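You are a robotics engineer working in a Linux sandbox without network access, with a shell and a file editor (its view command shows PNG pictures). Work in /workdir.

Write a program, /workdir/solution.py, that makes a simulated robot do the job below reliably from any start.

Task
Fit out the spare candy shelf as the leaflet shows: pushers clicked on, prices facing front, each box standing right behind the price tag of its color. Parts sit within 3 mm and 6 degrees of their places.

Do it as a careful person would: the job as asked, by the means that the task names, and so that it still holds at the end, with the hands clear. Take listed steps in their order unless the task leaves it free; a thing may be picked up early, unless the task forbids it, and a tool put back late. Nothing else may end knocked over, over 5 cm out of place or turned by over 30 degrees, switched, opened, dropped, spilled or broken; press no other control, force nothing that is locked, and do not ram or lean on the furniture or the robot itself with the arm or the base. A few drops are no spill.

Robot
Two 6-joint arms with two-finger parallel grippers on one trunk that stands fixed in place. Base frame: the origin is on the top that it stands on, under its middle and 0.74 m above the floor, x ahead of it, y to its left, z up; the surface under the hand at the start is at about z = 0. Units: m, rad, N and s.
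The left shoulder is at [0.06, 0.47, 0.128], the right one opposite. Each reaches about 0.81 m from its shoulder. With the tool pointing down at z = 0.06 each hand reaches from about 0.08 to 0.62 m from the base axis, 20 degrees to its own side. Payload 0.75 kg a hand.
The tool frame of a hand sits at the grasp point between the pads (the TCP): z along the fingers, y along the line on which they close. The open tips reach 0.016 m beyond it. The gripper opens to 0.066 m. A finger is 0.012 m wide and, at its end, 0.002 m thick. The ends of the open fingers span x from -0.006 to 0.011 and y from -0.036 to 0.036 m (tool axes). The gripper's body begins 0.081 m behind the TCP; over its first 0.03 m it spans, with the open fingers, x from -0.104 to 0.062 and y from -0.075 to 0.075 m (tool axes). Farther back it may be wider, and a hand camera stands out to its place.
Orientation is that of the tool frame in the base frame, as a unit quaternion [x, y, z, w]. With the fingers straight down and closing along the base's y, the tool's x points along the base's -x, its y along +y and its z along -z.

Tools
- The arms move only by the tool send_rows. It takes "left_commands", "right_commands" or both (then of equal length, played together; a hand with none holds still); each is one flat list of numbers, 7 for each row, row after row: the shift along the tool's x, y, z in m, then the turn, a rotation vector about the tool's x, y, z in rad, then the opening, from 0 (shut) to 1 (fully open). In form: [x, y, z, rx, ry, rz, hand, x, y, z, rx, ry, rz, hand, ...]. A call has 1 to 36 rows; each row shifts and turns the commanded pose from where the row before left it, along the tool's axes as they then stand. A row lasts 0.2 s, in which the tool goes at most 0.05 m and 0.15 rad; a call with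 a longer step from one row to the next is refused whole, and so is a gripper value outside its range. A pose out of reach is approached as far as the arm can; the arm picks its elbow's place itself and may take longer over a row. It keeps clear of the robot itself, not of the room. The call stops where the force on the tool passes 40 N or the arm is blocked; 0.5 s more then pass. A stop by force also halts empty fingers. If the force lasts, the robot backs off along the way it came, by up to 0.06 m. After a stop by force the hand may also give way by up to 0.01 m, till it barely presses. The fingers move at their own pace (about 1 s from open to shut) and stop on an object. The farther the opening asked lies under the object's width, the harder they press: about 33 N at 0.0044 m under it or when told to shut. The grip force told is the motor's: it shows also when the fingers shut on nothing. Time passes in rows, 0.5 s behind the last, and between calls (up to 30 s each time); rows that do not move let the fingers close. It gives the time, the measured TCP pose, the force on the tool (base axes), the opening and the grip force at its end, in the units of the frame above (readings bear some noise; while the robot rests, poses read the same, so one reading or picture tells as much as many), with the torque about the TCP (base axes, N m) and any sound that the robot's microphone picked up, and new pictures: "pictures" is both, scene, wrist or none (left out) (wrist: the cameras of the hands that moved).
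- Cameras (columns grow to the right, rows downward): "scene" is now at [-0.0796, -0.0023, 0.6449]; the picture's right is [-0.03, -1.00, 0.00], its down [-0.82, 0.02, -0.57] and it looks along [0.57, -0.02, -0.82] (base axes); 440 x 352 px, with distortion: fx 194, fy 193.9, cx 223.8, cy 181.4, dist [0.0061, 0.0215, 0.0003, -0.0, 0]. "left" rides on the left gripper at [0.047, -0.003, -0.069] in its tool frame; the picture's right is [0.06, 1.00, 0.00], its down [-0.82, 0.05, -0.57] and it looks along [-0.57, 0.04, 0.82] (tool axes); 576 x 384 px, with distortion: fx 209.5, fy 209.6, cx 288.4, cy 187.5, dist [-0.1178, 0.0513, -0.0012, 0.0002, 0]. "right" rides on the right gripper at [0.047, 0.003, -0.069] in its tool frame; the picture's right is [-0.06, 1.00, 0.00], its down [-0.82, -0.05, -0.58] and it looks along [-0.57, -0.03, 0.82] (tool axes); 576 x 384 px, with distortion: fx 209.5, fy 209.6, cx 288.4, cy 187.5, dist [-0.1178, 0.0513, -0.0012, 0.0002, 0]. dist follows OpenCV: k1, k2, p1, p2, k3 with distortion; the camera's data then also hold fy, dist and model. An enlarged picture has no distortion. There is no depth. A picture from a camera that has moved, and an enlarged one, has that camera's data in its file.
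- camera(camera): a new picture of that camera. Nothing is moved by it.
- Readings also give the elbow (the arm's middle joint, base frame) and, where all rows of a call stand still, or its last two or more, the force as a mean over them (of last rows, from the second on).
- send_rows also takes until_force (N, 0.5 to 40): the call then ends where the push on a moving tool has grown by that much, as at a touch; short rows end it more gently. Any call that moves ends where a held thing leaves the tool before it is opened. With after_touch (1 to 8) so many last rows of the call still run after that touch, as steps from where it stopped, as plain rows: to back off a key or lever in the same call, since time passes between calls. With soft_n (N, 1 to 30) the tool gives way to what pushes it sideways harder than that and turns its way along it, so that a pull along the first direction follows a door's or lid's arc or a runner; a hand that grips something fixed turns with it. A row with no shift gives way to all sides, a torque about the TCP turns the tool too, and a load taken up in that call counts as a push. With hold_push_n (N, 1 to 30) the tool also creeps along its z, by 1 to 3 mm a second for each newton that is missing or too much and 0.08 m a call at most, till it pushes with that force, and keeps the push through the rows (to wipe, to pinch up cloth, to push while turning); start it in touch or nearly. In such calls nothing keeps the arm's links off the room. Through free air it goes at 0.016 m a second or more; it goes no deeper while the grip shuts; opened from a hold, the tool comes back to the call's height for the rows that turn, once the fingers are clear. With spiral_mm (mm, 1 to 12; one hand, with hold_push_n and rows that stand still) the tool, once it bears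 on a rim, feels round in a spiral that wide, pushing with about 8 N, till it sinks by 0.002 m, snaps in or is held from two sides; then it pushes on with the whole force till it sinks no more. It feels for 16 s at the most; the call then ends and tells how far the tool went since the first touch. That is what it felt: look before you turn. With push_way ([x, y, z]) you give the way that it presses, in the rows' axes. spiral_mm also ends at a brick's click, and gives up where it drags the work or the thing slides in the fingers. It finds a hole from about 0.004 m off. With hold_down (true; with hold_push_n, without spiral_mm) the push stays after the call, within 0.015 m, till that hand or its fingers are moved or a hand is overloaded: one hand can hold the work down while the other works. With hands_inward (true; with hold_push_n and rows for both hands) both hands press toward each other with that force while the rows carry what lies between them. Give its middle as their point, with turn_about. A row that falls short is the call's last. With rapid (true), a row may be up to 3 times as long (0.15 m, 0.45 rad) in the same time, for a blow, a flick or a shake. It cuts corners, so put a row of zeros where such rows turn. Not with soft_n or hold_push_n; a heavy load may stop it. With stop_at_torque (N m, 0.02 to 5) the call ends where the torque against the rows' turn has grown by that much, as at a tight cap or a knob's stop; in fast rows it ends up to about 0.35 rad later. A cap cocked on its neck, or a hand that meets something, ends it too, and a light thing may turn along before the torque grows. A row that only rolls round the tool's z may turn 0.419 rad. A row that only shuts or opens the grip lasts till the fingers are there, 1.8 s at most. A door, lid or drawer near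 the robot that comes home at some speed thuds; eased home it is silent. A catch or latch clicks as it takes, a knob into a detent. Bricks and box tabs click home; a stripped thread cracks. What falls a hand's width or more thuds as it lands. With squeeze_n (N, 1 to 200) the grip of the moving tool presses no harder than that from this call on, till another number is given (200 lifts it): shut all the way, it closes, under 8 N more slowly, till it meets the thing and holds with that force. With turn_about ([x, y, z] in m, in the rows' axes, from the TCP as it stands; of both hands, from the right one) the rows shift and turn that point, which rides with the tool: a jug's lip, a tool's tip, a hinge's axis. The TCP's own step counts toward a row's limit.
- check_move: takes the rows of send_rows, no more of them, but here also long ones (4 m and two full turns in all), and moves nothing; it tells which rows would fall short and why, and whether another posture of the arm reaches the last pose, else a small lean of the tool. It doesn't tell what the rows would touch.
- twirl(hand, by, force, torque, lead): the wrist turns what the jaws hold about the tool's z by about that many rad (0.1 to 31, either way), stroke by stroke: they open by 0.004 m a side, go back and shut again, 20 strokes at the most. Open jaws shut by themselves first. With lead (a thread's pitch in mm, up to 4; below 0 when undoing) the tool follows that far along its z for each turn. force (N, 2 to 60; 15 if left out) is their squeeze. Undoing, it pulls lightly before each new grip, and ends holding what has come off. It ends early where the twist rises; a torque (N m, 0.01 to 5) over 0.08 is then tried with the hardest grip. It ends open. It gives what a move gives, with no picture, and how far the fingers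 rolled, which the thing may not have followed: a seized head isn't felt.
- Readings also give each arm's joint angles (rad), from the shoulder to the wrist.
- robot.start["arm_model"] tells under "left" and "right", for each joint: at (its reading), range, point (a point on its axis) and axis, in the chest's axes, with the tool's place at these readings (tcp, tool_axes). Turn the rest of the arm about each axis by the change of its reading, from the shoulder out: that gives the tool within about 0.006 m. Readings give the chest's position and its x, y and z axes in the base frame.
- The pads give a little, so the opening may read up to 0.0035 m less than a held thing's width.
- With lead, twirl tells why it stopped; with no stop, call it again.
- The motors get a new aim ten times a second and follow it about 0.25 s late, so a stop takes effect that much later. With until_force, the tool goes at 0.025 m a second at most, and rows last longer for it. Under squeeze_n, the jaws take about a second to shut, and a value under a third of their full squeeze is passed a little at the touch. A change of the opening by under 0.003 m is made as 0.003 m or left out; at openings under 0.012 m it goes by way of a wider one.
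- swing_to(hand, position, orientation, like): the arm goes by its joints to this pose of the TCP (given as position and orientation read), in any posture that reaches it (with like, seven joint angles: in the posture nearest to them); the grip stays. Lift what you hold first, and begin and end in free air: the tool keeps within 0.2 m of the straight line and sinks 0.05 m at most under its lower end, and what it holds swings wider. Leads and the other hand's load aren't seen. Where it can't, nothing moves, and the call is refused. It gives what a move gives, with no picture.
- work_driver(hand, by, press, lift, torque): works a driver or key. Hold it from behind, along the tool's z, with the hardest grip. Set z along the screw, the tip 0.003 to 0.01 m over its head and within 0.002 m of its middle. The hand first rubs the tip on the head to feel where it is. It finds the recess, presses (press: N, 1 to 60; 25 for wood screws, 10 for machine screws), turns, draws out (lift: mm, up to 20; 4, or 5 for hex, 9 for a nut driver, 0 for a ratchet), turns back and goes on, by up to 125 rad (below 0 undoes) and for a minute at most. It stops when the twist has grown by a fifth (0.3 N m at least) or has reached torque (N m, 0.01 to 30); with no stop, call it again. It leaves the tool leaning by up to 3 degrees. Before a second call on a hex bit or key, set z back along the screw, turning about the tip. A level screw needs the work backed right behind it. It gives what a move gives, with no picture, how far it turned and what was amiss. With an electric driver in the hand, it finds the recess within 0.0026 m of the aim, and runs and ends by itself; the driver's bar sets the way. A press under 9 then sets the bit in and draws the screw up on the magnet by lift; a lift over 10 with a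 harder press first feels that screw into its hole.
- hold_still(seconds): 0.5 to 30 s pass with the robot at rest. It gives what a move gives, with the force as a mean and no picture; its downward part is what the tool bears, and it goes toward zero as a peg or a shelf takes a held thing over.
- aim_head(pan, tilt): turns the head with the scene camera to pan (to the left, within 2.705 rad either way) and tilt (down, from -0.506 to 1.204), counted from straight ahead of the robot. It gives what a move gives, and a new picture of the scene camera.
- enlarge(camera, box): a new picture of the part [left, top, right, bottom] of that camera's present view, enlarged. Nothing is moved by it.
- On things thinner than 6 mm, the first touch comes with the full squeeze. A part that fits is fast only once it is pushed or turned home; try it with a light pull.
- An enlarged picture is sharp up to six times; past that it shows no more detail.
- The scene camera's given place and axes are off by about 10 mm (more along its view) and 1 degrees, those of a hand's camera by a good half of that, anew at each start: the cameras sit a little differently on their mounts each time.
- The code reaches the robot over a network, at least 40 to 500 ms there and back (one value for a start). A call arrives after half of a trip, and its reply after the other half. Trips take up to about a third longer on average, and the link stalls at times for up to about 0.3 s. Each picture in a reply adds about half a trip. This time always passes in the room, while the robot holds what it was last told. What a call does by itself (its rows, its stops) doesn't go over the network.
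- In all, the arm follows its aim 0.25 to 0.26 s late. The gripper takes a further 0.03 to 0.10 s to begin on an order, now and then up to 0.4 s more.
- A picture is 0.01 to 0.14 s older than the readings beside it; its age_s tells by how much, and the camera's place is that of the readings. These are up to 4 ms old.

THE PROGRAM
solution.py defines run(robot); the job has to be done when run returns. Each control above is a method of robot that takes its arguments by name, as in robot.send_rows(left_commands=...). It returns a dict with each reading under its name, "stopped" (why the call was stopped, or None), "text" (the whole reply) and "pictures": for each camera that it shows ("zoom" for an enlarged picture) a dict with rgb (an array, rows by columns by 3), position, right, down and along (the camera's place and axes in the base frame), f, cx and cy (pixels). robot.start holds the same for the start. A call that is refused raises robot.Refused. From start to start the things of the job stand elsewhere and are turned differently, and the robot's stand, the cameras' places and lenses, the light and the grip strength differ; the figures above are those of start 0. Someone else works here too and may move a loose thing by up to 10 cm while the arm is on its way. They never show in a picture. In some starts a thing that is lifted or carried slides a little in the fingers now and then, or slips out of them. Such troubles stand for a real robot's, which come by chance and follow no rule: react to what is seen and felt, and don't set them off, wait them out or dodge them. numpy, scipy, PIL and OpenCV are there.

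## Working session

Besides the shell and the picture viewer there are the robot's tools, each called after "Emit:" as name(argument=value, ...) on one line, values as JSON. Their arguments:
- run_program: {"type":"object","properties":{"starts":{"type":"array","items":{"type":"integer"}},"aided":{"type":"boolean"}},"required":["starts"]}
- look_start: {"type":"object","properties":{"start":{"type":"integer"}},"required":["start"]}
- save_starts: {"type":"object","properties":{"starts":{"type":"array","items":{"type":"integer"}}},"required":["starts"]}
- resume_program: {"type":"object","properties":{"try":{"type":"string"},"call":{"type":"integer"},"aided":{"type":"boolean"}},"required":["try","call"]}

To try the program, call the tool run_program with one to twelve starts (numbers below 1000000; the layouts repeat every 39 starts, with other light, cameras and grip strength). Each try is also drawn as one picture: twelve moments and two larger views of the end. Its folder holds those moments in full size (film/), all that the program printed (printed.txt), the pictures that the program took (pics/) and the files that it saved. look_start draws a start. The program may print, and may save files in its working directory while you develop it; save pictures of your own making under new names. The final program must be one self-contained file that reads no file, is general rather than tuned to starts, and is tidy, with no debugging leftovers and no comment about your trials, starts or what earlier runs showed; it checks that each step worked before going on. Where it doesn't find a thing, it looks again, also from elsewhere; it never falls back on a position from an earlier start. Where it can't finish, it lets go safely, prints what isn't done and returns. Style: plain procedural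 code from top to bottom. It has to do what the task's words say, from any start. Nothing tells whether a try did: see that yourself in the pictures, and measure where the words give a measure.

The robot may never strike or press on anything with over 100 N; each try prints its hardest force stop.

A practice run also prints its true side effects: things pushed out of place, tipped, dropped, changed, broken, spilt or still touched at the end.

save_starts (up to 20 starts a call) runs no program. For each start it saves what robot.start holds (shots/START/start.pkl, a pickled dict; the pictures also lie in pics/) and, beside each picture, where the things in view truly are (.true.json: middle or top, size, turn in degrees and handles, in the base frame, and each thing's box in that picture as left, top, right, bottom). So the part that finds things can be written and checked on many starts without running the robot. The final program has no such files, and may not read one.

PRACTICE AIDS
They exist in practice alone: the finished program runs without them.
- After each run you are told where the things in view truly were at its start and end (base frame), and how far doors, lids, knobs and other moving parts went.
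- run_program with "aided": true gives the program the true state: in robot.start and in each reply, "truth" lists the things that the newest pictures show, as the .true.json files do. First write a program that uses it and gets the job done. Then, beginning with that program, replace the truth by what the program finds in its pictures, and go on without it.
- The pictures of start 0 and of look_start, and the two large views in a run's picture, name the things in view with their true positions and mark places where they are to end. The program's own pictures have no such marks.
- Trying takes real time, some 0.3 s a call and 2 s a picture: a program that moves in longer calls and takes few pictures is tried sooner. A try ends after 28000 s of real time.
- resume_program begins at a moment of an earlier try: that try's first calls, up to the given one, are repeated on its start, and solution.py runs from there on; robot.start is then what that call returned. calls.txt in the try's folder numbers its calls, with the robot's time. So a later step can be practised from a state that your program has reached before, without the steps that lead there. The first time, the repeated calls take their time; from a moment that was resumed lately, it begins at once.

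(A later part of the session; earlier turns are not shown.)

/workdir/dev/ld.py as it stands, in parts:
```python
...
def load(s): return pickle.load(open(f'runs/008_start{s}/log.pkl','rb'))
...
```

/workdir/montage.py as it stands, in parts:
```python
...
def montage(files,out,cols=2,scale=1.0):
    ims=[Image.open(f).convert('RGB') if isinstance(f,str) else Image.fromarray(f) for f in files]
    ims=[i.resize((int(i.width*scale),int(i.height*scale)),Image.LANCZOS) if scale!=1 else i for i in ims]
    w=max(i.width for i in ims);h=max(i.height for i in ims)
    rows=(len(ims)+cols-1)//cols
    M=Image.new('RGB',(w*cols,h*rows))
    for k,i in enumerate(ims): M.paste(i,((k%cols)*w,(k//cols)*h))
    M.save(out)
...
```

```bash
cd /workdir && cat src/c_vision.py && cat dev/lib.py dev/ld.py dev/t2.py dev/t3.py
```

```text
# ---------------------------------------------------------------- fitting shapes to pictures

def camera_place(picture):
    axes = np.c_[picture['right'], picture['down'], picture['along']]
    return frame(Rotation.from_matrix(axes).as_matrix(), picture['position'])


def make_view(picture, T, balls):
    """An enlarged picture, the camera's pose, and the robot's balls that may hide things in it."""
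    return dict(rgb=picture['rgb'].astype(np.float32), f=picture['f'], centre=np.array([picture['cx'], picture['cy']]) - 0.5,
                T=T, balls=balls[norm(balls[:, :3] - T[:3, 3], axis=1) > balls[:, 3] + 0.006], blurs={})


def blurred(view, step):
    if step not in view['blurs']:
        view['blurs'][step] = cv2.GaussianBlur(view['rgb'], (0, 0), 0.8 * step)
    return view['blurs'][step]


def project(view, points):
    """Pixels of points that are given in the camera's frame."""
    return points[..., :2] / np.maximum(points[..., 2:], 1e-3) * view['f'] + view['centre']


def pixels(view, points):
    return project(view, apply(inv(view['T']), points))


def at_height(view, uv, z):
    """The point at the height z that is seen at a pixel."""
    way = np.append((uv - view['centre']) / view['f'], np.ones(np.shape(uv)[:-1] + (1,)), -1) @ view['T'][:3, :3].T
    return view['T'][:3, 3] + way * (z - view['T'][2, 3]) / np.minimum(way[..., 2:], -1e-3)


def sample(image, uv):
    uv = uv.astype(np.float32)
    return cv2.remap(image, uv[..., 0], uv[..., 1], cv2.INTER_LINEAR, borderMode=cv2.BORDER_REPLICATE)


def behind_pieces(planes, eye, points, grow, skip):
    """Which points do the pieces, grown a little, hide from the eye? The first bit of each ray doesn't count."""
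    ways = (eye - points).T.astype(np.float32)
    flat = planes.reshape(-1, 4).astype(np.float32)
    rate = flat[:, :3] @ ways
    share = -(flat[:, :3] @ points.T.astype(np.float32) + flat[:, 3:] - grow) / np.where(abs(rate) < 1e-9, 1e-9, rate)
    enter = np.where(rate < -1e-9, share, -9).reshape(len(planes), FACES, -1).max(1)
    leave = np.where(rate >= -1e-9, share, 9).reshape(len(planes), FACES, -1).min(1)
    return (np.maximum(enter, skip / norm(ways, axis=0)) < np.minimum(leave, 1)).any(0)


def behind_balls(balls, eye, points):
    centres = balls[:, :3] - eye
    depth = np.clip(unit(points - eye) @ centres.T, 0, norm(points - eye, axis=1)[:, None])
    misses = (centres ** 2).sum(1) - 2 * depth * (unit(points - eye) @ centres.T) + depth ** 2
    return (misses < (balls[:, 3] + 0.002) ** 2).any(1)


def seen_edges(model, T, view, others):
    """The edge points of a shape at the pose T that a view shows, with pixels, outward normals and weights."""
    to_camera = inv(view['T']) @ T
    eye = inv(to_camera)[:3, 3]
    ray = unit(eye - model['points'])
    upper, lower = (model['upper'] * ray).sum(1), (model['lower'] * ray).sum(1)
    least = np.minimum(upper, lower)
    crease = (least > 0) & model['creased']
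    keep = np.where(least > 0, np.where(crease, least > 0.02, least < 0.03), np.maximum(upper, lower) > 0)
    keep &= (~model['top'] | (upper > 0.15)) & (abs((model['along'] * ray).sum(1)) < 0.97)
    out = unit(np.cross(model['along'], ray))
    out *= np.sign((out * (model['lower'] + np.where(crease, -1, 1)[:, None] * model['upper'])).sum(1))[:, None]
    ridge = unit(model['upper'] * np.where(model['top'], 0.3, 1)[:, None] + model['lower'])
    points = model['points'] + model['rounding'][:, None] * np.where(crease[:, None], ridge, out)
    local = apply(to_camera, points)
    uv = project(view, local)
    keep &= (local[:, 2] > 0.02) & (uv > 4).all(1) & (uv < np.array(view['rgb'].shape[1::-1]) - 5).all(1)
    i = np.flatnonzero(keep)
    if len(i):
        i = i[~behind_pieces(model['planes'], eye, points[i], -0.0003, 0.0012)]
    if len(i) and len(view['balls']):
        i = i[~behind_balls(view['balls'], view['T'][:3, 3], apply(T, points[i]))]
    if len(i) and len(others):
        i = i[~behind_pieces(others, view['T'][:3, 3], apply(T, points[i]), 0.0005, 0.002)]
    along = unit(project(view, apply(to_camera, points[i] + 1e-4 * model['along'][i])) - uv[i])
    normal = np.c_[-along[:, 1], along[:, 0]]
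    normal *= np.sign(((project(view, apply(to_camera, points[i] + 1e-4 * out[i])) - uv[i]) * normal).sum(1))[:, None]
    inner = crease[i] & ~model['top'][i]
    return dict(points=points[i], uv=uv[i], normal=normal, inner=inner, sign=np.where(inner, 0, model['sign'][i]),
                weight=model['weight'][i] * np.where(inner, 0.3, 1))


def find_edges(model, view, edges, reach):
    """How many pixels each edge lies from where it is expected, and how clear it is."""
    step = 1 if reach < 9 else 2 if reach < 20 else 4
    count = int(np.ceil(reach / step)) + 2
    offsets = np.arange(-count, count + 1.0) * step
    uv = edges['uv'][:, None] + offsets[:, None] * edges['normal'][:, None]
    along = edges['normal'][:, None, ::-1] * [step, -step]
    profile = sum(sample(blurred(view, step), uv + k * along) for k in (-1.5, 0, 1.5)) / 3
    drop = profile[:, :-2] - profile[:, 2:]
    strength = np.maximum(drop @ model['tint'] * edges['sign'][:, None],
                          norm(drop, axis=2) * 0.6 * np.where(edges['sign'], model['lax'], 1)[:, None])
    level = profile[:, 2:-2].mean(2) + 40
    before, here, after = strength[:, :-2], strength[:, 1:-1], strength[:, 2:]
    peak = (here >= before) & (here > after)
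    best = np.arange(len(uv)), (peak * here / (here + 0.15 * level) * np.exp(-0.7 * (offsets[2:-2] / reach) ** 2)).argmax(1)
    fine = 0.5 * (before - after)[best] / np.minimum((before - 2 * here + after)[best], -1e-9)
    return offsets[2:-2][best[1]] + step * np.clip(fine, -0.5, 0.5), peak[best] * np.clip((here[best] / level[best] - 0.025) / 0.1, 0, 1)


def belief(T, axes, tolerances):
    """Information about a pose T, from tolerances along and about the axes of another frame."""
    rows = adjoint(inv(axes) @ T) / tolerances[:, None]
    return rows.T @ rows


def fit(model, T, views, others, prior, reaches=(4, 2.5, 1.5, 1, 0.6), start=None):
    """Refines a pose on the edges in the views; reaches are in millimetres.

    Gives the pose, the share of its visible edges that were found, and the pose's information matrix.
    """
    expected, share, information = T, 0.0, prior
    T = T if start is None else start
    for reach in reaches:
        found = []
        for view in views:
            edges = seen_edges(model, T, view, others)
            if len(edges['uv']) >= 6:
                scale = view['f'] * MM / np.median(norm(apply(T, edges['points']) - view['T'][:3, 3], axis=1))
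                span = np.clip(reach * scale, 2, 48)
                offset, clear = find_edges(model, view, edges, span)
                found.append((view, edges, edges['uv'] + offset[:, None] * edges['normal'], clear * edges['weight'], span, scale))
        if not found:
            return T, 0.0, prior
        for _ in range(3):
            information, slope, matched = prior, prior @ to_step(inv(expected) @ T), 0.0
            for view, edges, goal, weight, span, scale in found:
                to_camera = inv(view['T']) @ T
                local = apply(to_camera, edges['points'])
                error = ((project(view, local) - goal) * edges['normal']).sum(1)
                pull = np.c_[edges['normal'], -(edges['normal'] * local[:, :2]).sum(1) / local[:, 2]] * view['f'] / local[:, 2:]
                pull = pull @ to_camera[:3, :3]
                rows = np.c_[pull, np.cross(edges['points'], pull)]
                trust = weight / (1 + (error / (0.35 * span)) ** 2) ** 2 / (0.5 * span) ** 2
                information = information + rows.T @ (rows * trust[:, None])
                slope = slope + rows.T @ (trust * error)
                matched += (weight * np.exp(-(error / max(1.2, 0.5 * scale)) ** 2)).sum()
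            T = T @ from_step(-np.linalg.solve(information, slope))
        share = matched / (sum(item[1]['weight'].sum() for item in found) + 4)
    return T, share, information


def stain(view, colour):
    """How much each pixel looks like the stuff of a thing, from 0 to 1."""
    if colour not in view:
        image = blurred(view, 1)
        r, g, b = np.moveaxis(np.log(image + 15), -1, 0)
        if colour == 'red':
            value = np.minimum((r - g - 0.55) / 0.2, (0.22 - (g - b)) / 0.12)
        elif colour == 'green':
            value = np.minimum((g - r - 0.2) / 0.2, (g - b - 0.05) / 0.1)
        elif colour == 'yellow':
            value = np.minimum((g - b - 0.55) / 0.2, (0.36 - (r - g)) / 0.1)
        elif colour == 'grey':
            value = np.minimum((0.2 - (r - b)) / 0.15, (np.percentile(g, 90) - 0.1 - g) / 0.2)
        else:
            value = np.minimum((0.33 - abs(r - b - 0.05)) / 0.12, (b - np.percentile(g, 80) + 0.5) / 0.2)
        view[colour] = np.clip(value, 0, 1)
    return view[colour]


def outline_mask(model, T, view, grow=0):
    mask = np.zeros(view['rgb'].shape[:2], np.uint8)
    for piece in model['pieces']:
        corners = np.clip(pixels(view, apply(T, piece)), -3000, 3000)
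        cv2.fillConvexPoly(mask, cv2.convexHull(np.round(corners).astype(np.int32)), 1)
    return cv2.dilate(mask, np.ones((2 * grow + 1,) * 2)) > 0


def slopes(image, step):
    """Soft unit gradients of an image, blurred for a search in steps of so many pixels."""
    soft = cv2.GaussianBlur(image, (0, 0), max(0.7, 0.55 * step))
    gradient = np.dstack([cv2.Sobel(soft, cv2.CV_32F, 1, 0), cv2.Sobel(soft, cv2.CV_32F, 0, 1)]) * max(step, 1.3) / 8
    return gradient / (norm(gradient, axis=2, keepdims=True) + 0.12)


def search(model, poses, view, image, others, span, step, count, across=(X, Y)):
    """Slides the shape in each of the poses over an image that is bright on it; gives the best places."""
    middle = apply(poses[0], [model['middle']])[0]
    gradient = slopes(image, step * view['f'] / norm(middle - view['T'][:3, 3]))
    line = np.arange(-span, span + 1e-6, step)
    slides = np.array(list(itertools.product(line, line))) @ np.array(across)
    flow = pixels(view, middle + slides) - pixels(view, middle[None])
    results = []
    for T in poses:
        edges = seen_edges(model, T, view, others)
        i = np.flatnonzero(~edges['inner'])
        i = i[::len(i) // 90 + 1]
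        if len(i) > 8:
            drop = -(sample(gradient, edges['uv'][i] + flow[:, None]) * edges['normal'][i]).sum(2)
            drop = np.where(edges['sign'][i], np.maximum(drop * edges['sign'][i], 0), abs(drop))
            score = (drop ** 2 @ edges['weight'][i]) / (edges['weight'][i].sum() + 10)
            results.append((score.max(), shift(*slides[score.argmax()]) @ T))
    return [T for _, T in sorted(results, key=lambda result: -result[0])[:count]]
import glob as _g
for _f in sorted(_g.glob('/workdir/src/[a-f]_*.py')): exec(compile(open(_f).read(),_f,'exec'))
import pickle,json,time
from montage import montage
np.set_printoptions(precision=2,suppress=True,linewidth=200)
def draw(model,T,view,others=(),img=None,scale=1.5):
    if img is None: img=cv2.resize(view['rgb'].astype(np.uint8),None,fx=scale,fy=scale,interpolation=cv2.INTER_CUBIC)
    e=seen_edges(model,T,view,others)
    if len(e['uv'])<2: return img
    off,q=find_edges(model,view,e,2)
    for uv,o,qq in zip(e['uv'],off,q):
        c=(0,255,0) if qq>0.3 and abs(o)<1 else (255,255,0) if qq>0.3 else (255,0,255)
        cv2.circle(img,tuple(np.round(((uv+0.5)*scale-0.5)*16).astype(int).tolist()),14,c,-1,cv2.LINE_AA,4)
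    return img
def st(T): s=to_step(T);return np.r_[s[:3]*1000,s[3:]/DEG]
NOB=np.zeros((0,4))
import pickle,glob,json,numpy as np
from montage import montage
np.set_printoptions(precision=2,suppress=True,linewidth=200)
STARTS=[0,5,8,11,12,13,14,17,21,24,25,35]
def load(s): return pickle.load(open(f'runs/008_start{s}/log.pkl','rb'))
def truth(s): return json.load(open(f'shots/{s}/pics/000_scene.true.json'))['things']
exec(open('dev/lib.py').read());exec(open('dev/ld.py').read())
ims=[];OUT={}
for s in STARTS:
    L,start=load(s);t0=time.time()
    p={x[0]:x[2] for x in L if x[1]=='scene'}
    v=make_view(p['mid'],camera_place(p['mid']),NOB)
    g=stain(v,'grey');m=cv2.morphologyEx((g>0.5).astype(np.uint8),cv2.MORPH_CLOSE,np.ones((5,5)))
    d=cv2.distanceTransform(np.pad(m,1),cv2.DIST_L2,3)[1:-1,1:-1];uv=np.array(np.unravel_index(d.argmax(),d.shape)[::-1],float)
    c=at_height(v,uv,0.01)
    C=search(SHELF,[shift(*c[:2])@turn(2,a*DEG) for a in range(-40,41,3)],v,-np.log(blurred(v,1)[...,0]+20)*-1,(),0.04,0.004,3)
    R=[fit(SHELF,T,[v],(),belief(T,T,spread(15,2)),(8,6,4,3,2,1.5)) for T in C]
    T=max(R,key=lambda r:r[1])[0]
    v2=make_view(p['shelf'],camera_place(p['shelf']),NOB)
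    T2,sh,I=fit(SHELF,T,[v2],(),belief(T,T,spread(15,2)))
    tr=[t for t in truth(s) if 'spare' in t['name']][0]
    St=shift(*tr['centre'][:2])@turn(2,(tr['yaw']+90)*DEG)@shift(-0.006)
    print(s,np.round([r[1] for r in R],2),'%.2f'%sh,st(inv(St)@T2),np.sqrt(np.diag(inv(I)))/spread(1,1),'%.1fs'%(time.time()-t0))
    ims.append(draw(SHELF,T2,v2))
    S=shift(*T2[:2,3])@turn(2,np.arctan2(T2[1,0],T2[0,0]))
    OUT[s]=dict(S=S,cam=S@inv(T2)@v2['T'],St=St)
pickle.dump(OUT,open('scene.pkl','wb'))
montage(ims[:6],'m1.png',3,0.85)
exec(open('dev/lib.py').read());exec(open('dev/ld.py').read())
SC=pickle.load(open('scene.pkl','rb'))
def reading(r,h): return frame(Rotation.from_quat(r[h+'_orientation']).as_matrix(),r[h+'_position'])
def bent(h,q,c):
    e,w,t=links(h,q)
    ax=(w@turn(2,q[3]))[:3,1];down=np.cross(t[:3,2],-Z)
    return q+c[6:12]+np.array([0,c[18]*(np.sin(q[1])+0.5*np.sin(q[1]+q[2])),c[19]*np.sin(q[1]+q[2]),c[20]*down@w[:3,2],c[21]*down@ax,0])
def tool(h,q,c): return from_step(c[:6])@links(h,bent(h,q,c))[2]
PRI=np.r_[spread([20,20,4],[0.4,0.4,1.5]),np.ones(6)*2.5*DEG,spread(4,0.7),np.ones(4)*0.6*DEG]
def solve(h,M,S,obs,c0,pri=PRI):
    def res(c): return np.concatenate([Wt@to_step(inv(Toc)@inv(tool(h,q,c)@M@from_step(c[12:18]))@S) for q,Toc,Wt in obs]+[c/pri])
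    r=least_squares(res,c0,x_scale=PRI,method='lm');return r.x,r.fun
if __name__=='__main__':
  ALL={}
  for s in STARTS:
    L,start=load(s);S=SC[s]['S']
    for h in HANDS:
        t0=time.time()
        M=inv(reading(start,h))@camera_place(start['pictures'][h]);c=np.zeros(22);obs=[];info=[]
        for tag,cam,p,r in L:
            if tag!='cal' or cam!=h: continue
            q=angles(h,camera_place(p)@inv(M));Tt=tool(h,q,c)
            v=make_view(p,Tt@M@from_step(c[12:18]),moved(Tt,hand_balls(0.066)))
            span=0.06 if not obs else 0.03
            C=search(SHELF,[S@turn(2,a*DEG) for a in range(-8,9,2)],v,np.log(blurred(v,1)[...,0]+20),(),span,0.004,3)
            C+=[C[0]@shift(x) for x in(-0.008,0.008)]
            R=[fit(SHELF,T,[v],(),belief(T,T,spread(20,5)),(10,8,6,4,3,2)) for T in C]
            T=max(R,key=lambda r:r[1])[0]
            T,sh,I=fit(SHELF,T,[v],(),belief(T,T,spread(20,5)),(2,1.5,1,0.6))
            info.append('%.2f/%.0f'%(sh,norm(st(inv(S)@T)[:3])))
            if sh<0.5: continue
            cov=inv(I)+np.diag(spread(0.1,0.04)**2)
            obs.append((q,inv(v['T'])@T,np.linalg.cholesky(inv(cov)).T))
            c,f=solve(h,M,S,obs,c)
        print(s,h,*info,'chi %.1f'%np.sqrt((f[:-22]**2).mean()),'%.1fs'%(time.time()-t0))
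        ALL[s,h]=(M,S,obs,c)
  pickle.dump(ALL,open('cal.pkl','wb'))
```

```bash
cd /workdir && cat dev/e4.py && cat shots/0/*.true.json | head -c 7000
```

```text
import pickle
LOG=[]
CMD={}
def reading(r,h): return frame(Rotation.from_quat(r[h+'_orientation']).as_matrix(),r[h+'_position'])
def campose(p): return frame(Rotation.from_matrix(np.array([p['right'],p['down'],p['along']]).T).as_matrix(),p['position'])
def rows_to(h,T):
    qa,qb=angles(h,CMD[h]),angles(h,T)
    for n in range(1,200):
        P=links(h,np.linspace(qa,qb,n+1))[2];S=np.array([to_step(inv(a)@b) for a,b in zip(P,P[1:])])
        if norm(S[:,:3],axis=1).max()<0.045 and norm(S[:,3:],axis=1).max()<0.145: break
    CMD[h]=T
    return np.c_[np.r_[S,np.zeros((2,6))],np.ones(n+2)]
def jm(robot,h,T):
    R=rows_to(h,T)
    for i in range(0,len(R),36): r=robot.send_rows(**{h+'_commands':R[i:i+36].ravel().tolist()})
    if r['stopped'] or any('reach' in k for k in r): print('!!',r['text'][:200])
    return r
def run(robot):
    tr={t['name']:t for t in robot.start['truth']}
    sh=tr['spare candy shelf'];S=shift(*sh['centre'][:2])@turn(2,(sh['yaw']+90)*DEG)@shift(-0.006)
    park={h:shift(0.14,0.56*SIDE[h],0.27)@DOWN for h in HANDS}
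    park={h:links(h,np.array([0.0,-0.75,2.2,0,1.6,0]))[2] for h in HANDS}
    for h in HANDS:
        CMD[h]=reading(robot.start,h);r=jm(robot,h,park[h])
    r=robot.aim_head(pan=0.0,tilt=0.95);p=r['pictures']['scene'];LOG.append(('full','scene',p,r))
    C=campose(p)
    def zoom(tag,P,margin=0):
        Pc=apply(inv(C),P);uv=Pc[:,:2]/Pc[:,2:]*p['f']+[p['cx'],p['cy']]
        box=np.r_[uv.min(0)-margin,uv.max(0)+margin].clip(0,[440,352,440,352])
        z=robot.enlarge(camera='scene',box=box.tolist())['pictures']['zoom'];LOG.append((tag,'scene',z,box))
    cube=lambda x0,x1,y0,y1,z0,z1:np.array(list(itertools.product((x0,x1),(y0,y1),(z0,z1))))
    zoom('mid',cube(0.1,0.55,-0.27,0.23,0,0.0))
    zoom('shelf',apply(S,cube(-.115,.125,-.125,.125,0,0.05)),3)
    zoom('ltray',cube(0.08,0.52,0.1,0.46,0,0.03))
    zoom('rtray',cube(0.12,0.56,-0.5,-0.15,0,0.05))
    zoom('leaflet',apply(S,cube(0.2,0.3,0.1,0.5,0.0,0.26)))
    zoom('boxes',np.concatenate([cube(-.04,.04,-.04,.04,-.046,.046)+tr[n]['centre'] for n in tr if 'box' in n] or [cube(0.12,0.56,-0.5,-0.15,0,0.05)]))
    for h in HANDS:
        M=inv(reading(robot.start,h))@campose(robot.start['pictures'][h]);s=SIDE[h]
        ray=M[:3,:3]@unit(np.array([0,-0.37,1]))
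        def view(target,az,lean,roll,dist):
            v=target[:2]-SHOULDER[h][:2];a=np.arctan2(v[1],v[0])+az*DEG*s
            R=turn(2,a)@turn(1,-lean*DEG)@DOWN@turn(2,roll*DEG*s)
            return shift(*(target-R[:3,:3]@(M[:3,3]+ray*dist)))@R
        tray=np.array(tr['divider tray' if s>0 else 'candy tray']['centre'])
        c=S[:3,3]
        for k,a in enumerate([(tray,0,0,0,0.32),(c,0,15,0,0.3),(c,-25,30,-80,0.27),(c,-20,45,-150,0.25),(c,0,45,-40,0.32),(c,25,25,60,0.24),(c,-30,35,130,0.26),(c,-50,30,30,0.24),(c,0,10,0,0.22)]):
            T=view(*a);q=angles(h,T)
            if joint_room(q)<0: print('skip',h,k,np.round(q,2));continue
            r=jm(robot,h,T)
            z=robot.enlarge(camera=h,box=[110,0,466,200] if k>1 else [60,0,516,280])['pictures']['zoom'];LOG.append(('tray' if k==0 else 'cal',h,z,r))
        jm(robot,h,park[h])
    pickle.dump((LOG,robot.start),open('log.pkl','wb'))cat: 'shots/0/*.true.json': No such file or directory
```

```bash
cd /workdir && ls shots/0 shots/0/pics runs runs/006_start0 && python3 -c "
import json
d=json.load(open('shots/0/pics/000_scene.true.json'))
print(d.keys())
for t in d['things']: print(t)
for k in d:
    if k!='things': print(k,d[k])
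"; cat montage.py
```

```text
runs:
002_start1
004_start0
005_start0
006_start0
007_start0
007_start4
008_start0
008_start11
008_start12
008_start13
008_start14
008_start17
008_start21
008_start24
008_start25
008_start35
008_start5
008_start8

runs/006_start0:
calls.txt
film
film.png
log.pkl
pics
printed.txt
solution.py

shots/0:
pics
start.pkl

shots/0/pics:
000_left.json
000_left.png
000_left.true.json
000_right.json
000_right.png
000_right.true.json
000_scene.json
000_scene.png
000_scene.true.json
dict_keys(['time_s', 'things'])
{'name': 'lane divider', 'centre': [0.346, 0.325, 0.033], 'size': [0.003, 0.199, 0.058], 'yaw': -89.0, 'tilt': 0, 'foot_top_z': [0.004, 0.062], 'box': [122, 159, 139, 209]}
{'name': 'lane divider', 'centre': [0.347, 0.27, 0.033], 'size': [0.003, 0.199, 0.058], 'yaw': -89.0, 'tilt': 0, 'foot_top_z': [0.004, 0.062], 'box': [139, 159, 152, 208]}
{'name': 'red price tag', 'centre': [0.466, -0.322, 0.023], 'size': [0.05, 0.003, 0.038], 'yaw': -99.0, 'tilt': 0, 'foot_top_z': [0.004, 0.042], 'box': [283, 152, 297, 159]}
{'name': 'raisin box', 'centre': [0.363, -0.413, 0.05], 'size': [0.062, 0.026, 0.092], 'yaw': -99.0, 'tilt': 0, 'foot_top_z': [0.004, 0.096], 'box': [309, 159, 336, 180]}
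{'name': 'green price tag', 'centre': [0.292, -0.296, 0.023], 'size': [0.05, 0.003, 0.038], 'yaw': -99.0, 'tilt': 0, 'foot_top_z': [0.004, 0.042], 'box': [286, 187, 302, 194]}
{'name': 'mint box', 'centre': [0.45, -0.426, 0.05], 'size': [0.062, 0.026, 0.092], 'yaw': -99.0, 'tilt': 0, 'foot_top_z': [0.004, 0.096], 'box': [305, 143, 331, 163]}
{'name': 'yellow price tag', 'centre': [0.379, -0.309, 0.023], 'size': [0.05, 0.003, 0.038], 'yaw': -99.0, 'tilt': 0, 'foot_top_z': [0.004, 0.042], 'box': [284, 168, 300, 176]}
{'name': 'fruit chew box', 'centre': [0.291, -0.398, 0.05], 'size': [0.062, 0.026, 0.092], 'yaw': -178.0, 'tilt': 0, 'foot_top_z': [0.004, 0.096], 'box': [313, 172, 336, 199]}
{'name': 'lane pusher', 'centre': [0.258, 0.188, 0.036], 'size': [0.056, 0.036, 0.064], 'yaw': -89.0, 'tilt': 0, 'foot_top_z': [0.004, 0.068], 'box': [153, 199, 173, 210]}
{'name': 'lane pusher', 'centre': [0.324, 0.195, 0.022], 'size': [0.056, 0.036, 0.064], 'yaw': 79.0, 'tilt': 90, 'foot_top_z': [0.004, 0.04], 'box': [157, 182, 176, 198]}
{'name': 'lane pusher', 'centre': [0.434, 0.191, 0.036], 'size': [0.056, 0.036, 0.064], 'yaw': -89.0, 'tilt': 0, 'foot_top_z': [0.004, 0.068], 'box': [159, 161, 177, 172]}
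{'name': 'spare candy shelf', 'centre': [0.365, -0.052, 0.03], 'size': [0.246, 0.236, 0.06], 'yaw': -89.0, 'tilt': 0, 'foot_top_z': [0.0, 0.06], 'box': [197, 150, 265, 207]}
{'name': 'divider tray', 'centre': [0.347, 0.245, 0.009], 'size': [0.22, 0.28, 0.018], 'yaw': -89.0, 'tilt': 0, 'foot_top_z': [0.0, 0.018], 'box': [117, 157, 184, 220]}
{'name': 'candy tray', 'centre': [0.37, -0.364, 0.007], 'size': [0.22, 0.28, 0.014], 'yaw': -99.0, 'tilt': 0, 'foot_top_z': [0.0, 0.014], 'box': [276, 148, 339, 209]}
{'name': 'candy shelf leaflet', 'centre': [0.595, 0.251, 0.133], 'size': [0.42, 0.193, 0.265], 'yaw': -89.0, 'tilt': 0, 'foot_top_z': [0.0, 0.265], 'box': [85, 77, 207, 159]}
time_s 0.0
import sys
from PIL import Image
def montage(files,out,cols=2,scale=1.0):
    ims=[Image.open(f).convert('RGB') if isinstance(f,str) else Image.fromarray(f) for f in files]
    ims=[i.resize((int(i.width*scale),int(i.height*scale)),Image.LANCZOS) if scale!=1 else i for i in ims]
    w=max(i.width for i in ims);h=max(i.height for i in ims)
    rows=(len(ims)+cols-1)//cols
    M=Image.new('RGB',(w*cols,h*rows))
    for k,i in enumerate(ims): M.paste(i,((k%cols)*w,(k//cols)*h))
    M.save(out)
if __name__=='__main__':
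    montage(sys.argv[4:],sys.argv[1],int(sys.argv[2]),float(sys.argv[3]))
```

View /workdir/start0/pics/000_scene.png

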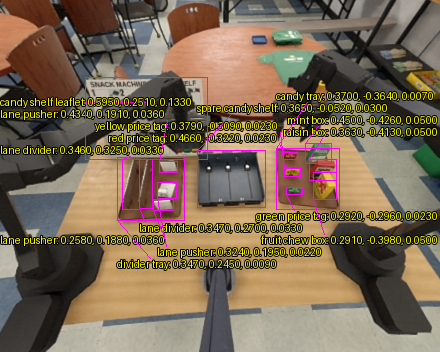

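```bash
cd /workdir && cat > /tmp/a.py <<'E'
exec(open('dev/lib.py').read());exec(open('dev/ld.py').read())
L,start=load(0)
p={x[0]:x[2] for x in L if x[1]=='scene'}
for k in p: print(k,p[k]['rgb'].shape,p[k]['f'])
montage([p[k]['rgb'] for k in ('leaflet','shelf','ltray','rtray')]+[x[2]['rgb'] for x in L if x[0]=='tray'],'m1.png',2,1.3)
L=pickle.load(open('runs/006_start0/log.pkl','rb'))
print(type(L),len(L))
for i,x in enumerate(L): print(i,[ (type(y).__name__ if not isinstance(y,str) else y) for y in x])
E
python3 /tmp/a.py; ls runs/006_start0/pics; cat dev/e2.py
```

```text
full (352, 440, 3) 194.0
mid (351, 440, 3) 555.1
shelf (351, 440, 3) 1060.1
ltray (351, 440, 3) 636.2
rtray (351, 440, 3) 654.7
leaflet (351, 440, 3) 728.8
boxes (351, 440, 3) 1064.2
<class 'list'> 237
0 ['move', '', 'left', 'ndarray', 'dict']
1 ['move', '', 'right', 'ndarray', 'dict']
2 ['move', 'fr', 'right', 'ndarray', 'dict']
3 ['move', 'fr0', 'right', 'ndarray', 'dict']
4 ['move', 'fr0', 'right', 'ndarray', 'dict']
5 ['move', 'fr0', 'right', 'ndarray', 'dict']
6 ['move', 'fr0', 'right', 'ndarray', 'dict']
7 ['move', 'fr0', 'right', 'ndarray', 'dict']
8 ['move', 'fr0', 'right', 'ndarray', 'dict']
9 ['move', 'fr0', 'right', 'ndarray', 'dict']
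10 ['move', 'fr0', 'right', 'ndarray', 'dict']
11 ['move', 'fr0', 'right', 'ndarray', 'dict']
12 ['move', 'fr0', 'right', 'ndarray', 'dict']
13 ['move', 'fr0', 'right', 'ndarray', 'dict']
14 ['move', 'fr0', 'right', 'ndarray', 'dict']
15 ['move', 'fr0', 'right', 'ndarray', 'dict']
16 ['move', 'fr0', 'right', 'ndarray', 'dict']
17 ['move', 'fr0', 'right', 'ndarray', 'dict']
18 ['move', 'fr0', 'right', 'ndarray', 'dict']
19 ['move', 'fr0', 'right', 'ndarray', 'dict']
20 ['move', 'fr0', 'right', 'ndarray', 'dict']
21 ['move', 'fr0', 'right', 'ndarray', 'dict']
22 ['move', 'fr0', 'right', 'ndarray', 'dict']
23 ['move', 'fr0', 'right', 'ndarray', 'dict']
24 ['move', 'fr0', 'right', 'ndarray', 'dict']
25 ['move', 'fr0', 'right', 'ndarray', 'dict']
26 ['move', 'fr0', 'right', 'ndarray', 'dict']
27 ['move', 'fr1', 'right', 'ndarray', 'dict']
28 ['move', 'fr1', 'right', 'ndarray', 'dict']
29 ['move', 'fr1', 'right', 'ndarray', 'dict']
30 ['move', 'fr1', 'right', 'ndarray', 'dict']
31 ['move', 'fr1', 'right', 'ndarray', 'dict']
32 ['move', 'fr1', 'right', 'ndarray', 'dict']
33 ['move', 'fr1', 'right', 'ndarray', 'dict']
34 ['move', 'fr1', 'right', 'ndarray', 'dict']
35 ['move', 'fr1', 'right', 'ndarray', 'dict']
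36 ['move', 'fr1', 'right', 'ndarray', 'dict']
37 ['move', 'fr1', 'right', 'ndarray', 'dict']
38 ['move', 'fr1', 'right', 'ndarray', 'dict']
39 ['move', 'fr1', 'right', 'ndarray', 'dict']
40 ['move', 'fr1', 'right', 'ndarray', 'dict']
41 ['move', 'fr1', 'right', 'ndarray', 'dict']
42 ['move', 'fr1', 'right', 'ndarray', 'dict']
43 ['move', 'fr1', 'right', 'ndarray', 'dict']
44 ['move', 'fr1', 'right', 'ndarray', 'dict']
45 ['move', 'fr1', 'right', 'ndarray', 'dict']
46 ['move', 'fr1', 'right', 'ndarray', 'dict']
47 ['move', 'fr1', 'right', 'ndarray', 'dict']
48 ['move', 'fr1', 'right', 'ndarray', 'dict']
49 ['move', 'fr1', 'right', 'ndarray', 'dict']
50 ['move', 'fr1', 'right', 'ndarray', 'dict']
51 ['move', 'fr2', 'right', 'ndarray', 'dict']
52 ['move', 'fr2', 'right', 'ndarray', 'dict']
53 ['move', 'fr2', 'right', 'ndarray', 'dict']
54 ['move', 'fr2', 'right', 'ndarray', 'dict']
55 ['move', 'fr2', 'right', 'ndarray', 'dict']
56 ['move', 'fr2', 'right', 'ndarray', 'dict']
57 ['move', 'fr2', 'right', 'ndarray', 'dict']
58 ['move', 'fr2', 'right', 'ndarray', 'dict']
59 ['move', 'fr2', 'right', 'ndarray', 'dict']
60 ['move', 'fr2', 'right', 'ndarray', 'dict']
61 ['move', 'fr2', 'right', 'ndarray', 'dict']
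62 ['move', 'fr2', 'right', 'ndarray', 'dict']
63 ['move', 'fr2', 'right', 'ndarray', 'dict']
64 ['move', 'fr2', 'right', 'ndarray', 'dict']
65 ['move', 'fr2', 'right', 'ndarray', 'dict']
66 ['move', 'fr2', 'right', 'ndarray', 'dict']
67 ['move', 'fr2', 'right', 'ndarray', 'dict']
68 ['move', 'fr2', 'right', 'ndarray', 'dict']
69 ['move', 'fr2', 'right', 'ndarray', 'dict']
70 ['move', 'fr2', 'right', 'ndarray', 'dict']
71 ['move', 'fr2', 'right', 'ndarray', 'dict']
72 ['move', 'fr2', 'right', 'ndarray', 'dict']
73 ['move', 'fr2', 'right', 'ndarray', 'dict']
74 ['move', 'fr2', 'right', 'ndarray', 'dict']
75 ['move', '', 'right', 'ndarray', 'dict']
76 ['move', 'fr', 'right', 'ndarray', 'dict']
77 ['move', 'fr0', 'right', 'ndarray', 'dict']
78 ['move', 'fr0', 'right', 'ndarray', 'dict']
79 ['move', 'fr0', 'right', 'ndarray', 'dict']
80 ['move', 'fr0', 'right', 'ndarray', 'dict']
81 ['move', 'fr0', 'right', 'ndarray', 'dict']
82 ['move', 'fr0', 'right', 'ndarray', 'dict']
83 ['move', 'fr0', 'right', 'ndarray', 'dict']
84 ['move', 'fr0', 'right', 'ndarray', 'dict']
85 ['move', 'fr0', 'right', 'ndarray', 'dict']
86 ['move', 'fr0', 'right', 'ndarray', 'dict']
87 ['move', 'fr0', 'right', 'ndarray', 'dict']
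88 ['move', 'fr0', 'right', 'ndarray', 'dict']
89 ['move', 'fr0', 'right', 'ndarray', 'dict']
90 ['move', 'fr0', 'right', 'ndarray', 'dict']
91 ['move', 'fr0', 'right', 'ndarray', 'dict']
92 ['move', 'fr0', 'right', 'ndarray', 'dict']
93 ['move', 'fr0', 'right', 'ndarray', 'dict']
94 ['move', 'fr0', 'right', 'ndarray', 'dict']
95 ['move', 'fr0', 'right', 'ndarray', 'dict']
96 ['move', 'fr0', 'right', 'ndarray', 'dict']
97 ['move', 'fr0', 'right', 'ndarray', 'dict']
98 ['move', 'fr0', 'right', 'ndarray', 'dict']
99 ['move', 'fr0', 'right', 'ndarray', 'dict']
100 ['move', 'fr0', 'right', 'ndarray', 'dict']
101 ['move', 'fr1', 'right', 'ndarray', 'dict']
102 ['move', 'fr1', 'right', 'ndarray', 'dict']
103 ['move', 'fr1', 'right', 'ndarray', 'dict']
104 ['move', 'fr1', 'right', 'ndarray', 'dict']
105 ['move', 'fr1', 'right', 'ndarray', 'dict']
106 ['move', 'fr1', 'right', 'ndarray', 'dict']
107 ['move', 'fr1', 'right', 'ndarray', 'dict']
108 ['move', 'fr1', 'right', 'ndarray', 'dict']
109 ['move', 'fr1', 'right', 'ndarray', 'dict']
110 ['move', 'fr1', 'right', 'ndarray', 'dict']
111 ['move', 'fr1', 'right', 'ndarray', 'dict']
112 ['move', 'fr1', 'right', 'ndarray', 'dict']
113 ['move', 'fr1', 'right', 'ndarray', 'dict']
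114 ['move', 'fr1', 'right', 'ndarray', 'dict']
115 ['move', 'fr1', 'right', 'ndarray', 'dict']
116 ['move', 'fr1', 'right', 'ndarray', 'dict']
117 ['move', 'fr1', 'right', 'ndarray', 'dict']
118 ['move', 'fr1', 'right', 'ndarray', 'dict']
119 ['move', 'fr1', 'right', 'ndarray', 'dict']
120 ['move', 'fr1', 'right', 'ndarray', 'dict']
121 ['move', 'fr1', 'right', 'ndarray', 'dict']
122 ['move', 'fr1', 'right', 'ndarray', 'dict']
123 ['move', 'fr1', 'right', 'ndarray', 'dict']
124 ['move', 'fr1', 'right', 'ndarray', 'dict']
125 ['move', 'fr2', 'right', 'ndarray', 'dict']
126 ['move', 'fr2', 'right', 'ndarray', 'dict']
127 ['move', 'fr2', 'right', 'ndarray', 'dict']
128 ['move', 'fr2', 'right', 'ndarray', 'dict']
129 ['move', 'fr2', 'right', 'ndarray', 'dict']
130 ['move', 'fr2', 'right', 'ndarray', 'dict']
131 ['move', 'fr2', 'right', 'ndarray', 'dict']
132 ['move', 'fr2', 'right', 'ndarray', 'dict']
133 ['move', 'fr2', 'right', 'ndarray', 'dict']
134 ['move', 'fr2', 'right', 'ndarray', 'dict']
135 ['move', 'fr2', 'right', 'ndarray', 'dict']
136 ['move', 'fr2', 'right', 'ndarray', 'dict']
137 ['move', 'fr2', 'right', 'ndarray', 'dict']
138 ['move', 'fr2', 'right', 'ndarray', 'dict']
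139 ['move', 'fr2', 'right', 'ndarray', 'dict']
140 ['move', 'fr2', 'right', 'ndarray', 'dict']
141 ['move', 'fr2', 'right', 'ndarray', 'dict']
142 ['move', 'fr2', 'right', 'ndarray', 'dict']
143 ['move', 'fr2', 'right', 'ndarray', 'dict']
144 ['move', 'fr2', 'right', 'ndarray', 'dict']
145 ['move', 'fr2', 'right', 'ndarray', 'dict']
146 ['move', 'fr2', 'right', 'ndarray', 'dict']
147 ['move', 'fr2', 'right', 'ndarray', 'dict']
148 ['move', 'fr2', 'right', 'ndarray', 'dict']
149 ['move', '', 'right', 'ndarray', 'dict']
150 ['move', '', 'right', 'ndarray', 'dict']
151 ['pic', '((0, 0, 0), -90, 70, 0.27)', 'right', 'ndarray', 'dict']
152 ['pic', '((0, 0, 0), -90, 70, 0.27)', 'right', 'ndarray', 'dict']
153 ['move', '', 'right', 'ndarray', 'dict']
154 ['move', '', 'right', 'ndarray', 'dict']
155 ['pic', '((0, 0, 0), -90, 40, 0.27)', 'right', 'ndarray', 'dict']
156 ['pic', '((0, 0, 0), -90, 40, 0.27)', 'right', 'ndarray', 'dict']
157 ['move', '', 'right', 'ndarray', 'dict']
158 ['move', '', 'right', 'ndarray', 'dict']
159 ['pic', '((0, 0, 0), -140, 45, 0.27)', 'right', 'ndarray', 'dict']
160 ['pic', '((0, 0, 0), -140, 45, 0.27)', 'right', 'ndarray', 'dict']
161 ['move', '', 'right', 'ndarray', 'dict']
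162 ['move', '', 'right', 'ndarray', 'dict']
163 ['pic', '((0, 0, 0), -45, 50, 0.27)', 'right', 'ndarray', 'dict']
164 ['pic', '((0, 0, 0), -45, 50, 0.27)', 'right', 'ndarray', 'dict']
165 ['move', '', 'right', 'ndarray', 'dict']
166 ['move', '', 'right', 'ndarray', 'dict']
167 ['pic', '((0.085, -0.04, 0.02), -150, 45, 0.17)', 'right', 'ndarray', 'dict']
168 ['pic', '((0.085, -0.04, 0.02), -150, 45, 0.17)', 'right', 'ndarray', 'dict']
169 ['move', '', 'right', 'ndarray', 'dict']
170 ['move', '', 'right', 'ndarray', 'dict']
171 ['pic', '((0.085, -0.04, 0.02), -90, 45, 0.17)', 'right', 'ndarray', 'dict']
172 ['pic', '((0.085, -0.04, 0.02), -90, 45, 0.17)', 'right', 'ndarray', 'dict']
173 ['move', '', 'right', 'ndarray', 'dict']
174 ['move', '', 'right', 'ndarray', 'dict']
175 ['pic', '((0.085, -0.04, 0.02), -100, 80, 0.17)', 'right', 'ndarray', 'dict']
176 ['pic', '((0.085, -0.04, 0.02), -100, 80, 0.17)', 'right', 'ndarray', 'dict']
177 ['move', '', 'right', 'ndarray', 'dict']
178 ['move', '', 'right', 'ndarray', 'dict']
179 ['pic', '((-0.105, -0.04, 0.02), -90, 85, 0.15)', 'right', 'ndarray', 'dict']
180 ['pic', '((-0.105, -0.04, 0.02), -90, 85, 0.15)', 'right', 'ndarray', 'dict']
181 ['move', '', 'right', 'ndarray', 'dict']
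182 ['move', '', 'right', 'ndarray', 'dict']
183 ['pic', '((-0.105, -0.04, 0.02), -90, 35, 0.17)', 'right', 'ndarray', 'dict']
184 ['pic', '((-0.105, -0.04, 0.02), -90, 35, 0.17)', 'right', 'ndarray', 'dict']
185 ['move', '', 'right', 'ndarray', 'dict']
186 ['move', '', 'right', 'ndarray', 'dict']
187 ['pic', '((-0.105, -0.04, 0.02), -45, 45, 0.17)', 'right', 'ndarray', 'dict']
188 ['pic', '((-0.105, -0.04, 0.02), -45, 45, 0.17)', 'right', 'ndarray', 'dict']
189 ['move', '', 'right', 'ndarray', 'dict']
190 ['move', '', 'right', 'ndarray', 'dict']
191 ['pic', '((-0.105, -0.04, 0.02), -140, 35, 0.17)', 'right', 'ndarray', 'dict']
192 ['pic', '((-0.105, -0.04, 0.02), -140, 35, 0.17)', 'right', 'ndarray', 'dict']
193 ['move', '', 'right', 'ndarray', 'dict']
194 ['move', '', 'right', 'ndarray', 'dict']
195 ['pic', 'clear', 'scene', 'NoneType', 'dict']
196 ['pic', 'clear', 'scene', 'NoneType', 'dict']
197 ['move', '', 'left', 'ndarray', 'dict']
198 ['move', '', 'left', 'ndarray', 'dict']
199 ['pic', '((0, 0, 0), 90, 60, 0.27)', 'left', 'ndarray', 'dict']
200 ['pic', '((0, 0, 0), 90, 60, 0.27)', 'left', 'ndarray', 'dict']
201 ['move', '', 'left', 'ndarray', 'dict']
202 ['move', '', 'left', 'ndarray', 'dict']
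203 ['pic', '((0, 0, 0), 135, 45, 0.27)', 'left', 'ndarray', 'dict']
204 ['pic', '((0, 0, 0), 135, 45, 0.27)', 'left', 'ndarray', 'dict']
205 ['move', '', 'left', 'ndarray', 'dict']
206 ['move', '', 'left', 'ndarray', 'dict']
207 ['pic', '((-0.036, 0.248, 0.02), 170, 55, 0.17)', 'left', 'ndarray', 'dict']
208 ['pic', '((-0.036, 0.248, 0.02), 170, 55, 0.17)', 'left', 'ndarray', 'dict']
209 ['move', '', 'left', 'ndarray', 'dict']
210 ['move', '', 'left', 'ndarray', 'dict']
211 ['pic', '((-0.036, 0.248, 0.02), 100, 60, 0.17)', 'left', 'ndarray', 'dict']
212 ['pic', '((-0.036, 0.248, 0.02), 100, 60, 0.17)', 'left', 'ndarray', 'dict']
213 ['move', '', 'left', 'ndarray', 'dict']
214 ['move', '', 'left', 'ndarray', 'dict']
215 ['pic', '((-0.036, 0.248, 0.02), 90, 88, 0.17)', 'left', 'ndarray', 'dict']
216 ['pic', '((-0.036, 0.248, 0.02), 90, 88, 0.17)', 'left', 'ndarray', 'dict']
217 ['move', '', 'left', 'ndarray', 'dict']
218 ['move', '', 'left', 'ndarray', 'dict']
219 ['pic', '((-0.036, 0.248, 0.02), 40, 60, 0.17)', 'left', 'ndarray', 'dict']
220 ['pic', '((-0.036, 0.248, 0.02), 40, 60, 0.17)', 'left', 'ndarray', 'dict']
221 ['move', '', 'left', 'ndarray', 'dict']
222 ['move', '', 'left', 'ndarray', 'dict']
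223 ['pic', '((-0.1, 0.242, 0.03), 90, 55, 0.17)', 'left', 'ndarray', 'dict']
224 ['pic', '((-0.1, 0.242, 0.03), 90, 55, 0.17)', 'left', 'ndarray', 'dict']
225 ['move', '', 'left', 'ndarray', 'dict']
226 ['move', '', 'left', 'ndarray', 'dict']
227 ['pic', '((-0.1, 0.242, 0.03), 30, 55, 0.17)', 'left', 'ndarray', 'dict']
228 ['pic', '((-0.1, 0.242, 0.03), 30, 55, 0.17)', 'left', 'ndarray', 'dict']
229 ['move', '', 'left', 'ndarray', 'dict']
230 ['move', '', 'left', 'ndarray', 'dict']
231 ['pic', '((-0.1, 0.242, 0.03), 90, 88, 0.18)', 'left', 'ndarray', 'dict']
232 ['pic', '((-0.1, 0.242, 0.03), 90, 88, 0.18)', 'left', 'ndarray', 'dict']
233 ['move', '', 'left', 'ndarray', 'dict']
234 ['move', '', 'left', 'ndarray', 'dict']
235 ['pic', '((-0.01, 0.377, 0.03), 100, 40, 0.22)', 'left', 'ndarray', 'dict']
236 ['pic', '((-0.01, 0.377, 0.03), 100, 40, 0.22)', 'left', 'ndarray', 'dict']
000_left.json
000_left.png
000_right.json
000_right.png
000_scene.json
000_scene.png
183_right.json
183_right.png
184_zoom.json
184_zoom.png
188_right.json
188_right.png
189_zoom.json
189_zoom.png
192_right.json
192_right.png
193_zoom.json
193_zoom.png
197_right.json
197_right.png
198_zoom.json
198_zoom.png
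201_right.json
201_right.png
202_zoom.json
202_zoom.png
206_right.json
206_right.png
207_zoom.json
207_zoom.png
210_right.json
210_right.png
211_zoom.json
211_zoom.png
214_right.json
214_right.png
215_zoom.json
215_zoom.png
219_right.json
219_right.png
220_zoom.json
220_zoom.png
223_right.json
223_right.png
224_zoom.json
224_zoom.png
227_right.json
227_right.png
228_zoom.json
228_zoom.png
232_scene.json
232_scene.png
233_zoom.json
233_zoom.png
236_left.json
236_left.png
237_zoom.json
237_zoom.png
240_left.json
240_left.png
241_zoom.json
241_zoom.png
245_left.json
245_left.png
246_zoom.json
246_zoom.png
249_left.json
249_left.png
250_zoom.json
250_zoom.png
253_left.json
253_left.png
254_zoom.json
254_zoom.png
257_left.json
257_left.png
258_zoom.json
258_zoom.png
262_left.json
262_left.png
263_zoom.json
263_zoom.png
266_left.json
266_left.png
267_zoom.json
267_zoom.png
270_left.json
270_left.png
271_zoom.json
271_zoom.png
275_left.json
275_left.png
276_zoom.json
276_zoom.png
def run(robot):
    init(robot)
    S=pose(rz(D(1)),(0.365,-0.052,0))
    jmove(robot,'left',pose(DOWN,(0.2,0.35,0.25)))
    for h,p,R in(('right',(0.33,-0.08,0.12),DOWN),('right',(0.40,-0.03,0.12),rx(D(25))@DOWN)):
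        T=pose(R,p);jmove(robot,h,up(T,0.08));move(robot,h,T,tag='fr')
        for ax in range(3):
            for k in list(range(1,7))+list(range(5,-7,-1))+list(range(-5,1)):
                d=np.zeros(3);d[ax]=k*0.001
                move(robot,h,pose(None,d)@T,tag='fr%d'%ax)
    def views(h,L):
        for tg,az,el,ds,z in L:
            T=look(robot,h,(S@[*tg,1])[:3],az,el,ds)
            if T is None: print('no',h,tg,az,el,ds);continue
            jmove(robot,h,up(CMD[h],0.05) if ok(h,up(CMD[h],0.05)) else CMD[h],pad=0)
            jmove(robot,h,T)
            w,hh=288/z,192/z
            shot(robot,h,str((tg,az,el,ds)),[[288-w,max(0,110-hh),288+w,max(0,110-hh)+2*hh]])
    views('right',[((0,0,0),-90,70,0.27,2),((0,0,0),-90,40,0.27,2),((0,0,0),-140,45,0.27,2),((0,0,0),-45,50,0.27,2),
        ((0.085,-0.04,0.02),-150,45,0.17,4),((0.085,-0.04,0.02),-90,45,0.17,4),((0.085,-0.04,0.02),-100,80,0.17,4),
        ((-0.105,-0.04,0.02),-90,85,0.15,4),((-0.105,-0.04,0.02),-90,35,0.17,4),((-0.105,-0.04,0.02),-45,45,0.17,4),((-0.105,-0.04,0.02),-140,35,0.17,4)])
    jmove(robot,'right',up(CMD['right'],0.1))
    jmove(robot,'right',pose(DOWN,(0.2,-0.35,0.25)))
    shot(robot,'scene','clear',[[190,145,270,212]])
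    views('left',[((0,0,0),90,60,0.27,2),((0,0,0),135,45,0.27,2),
        ((-0.036,0.248,0.02),170,55,0.17,4),((-0.036,0.248,0.02),100,60,0.17,4),((-0.036,0.248,0.02),90,88,0.17,4),((-0.036,0.248,0.02),40,60,0.17,4),
        ((-0.10,0.242,0.03),90,55,0.17,4),((-0.10,0.242,0.03),30,55,0.17,4),((-0.10,0.242,0.03),90,88,0.18,4),
        ((-0.01,0.377,0.03),100,40,0.22,2)])
    pickle.dump(LOG,open('log.pkl','wb'))
```

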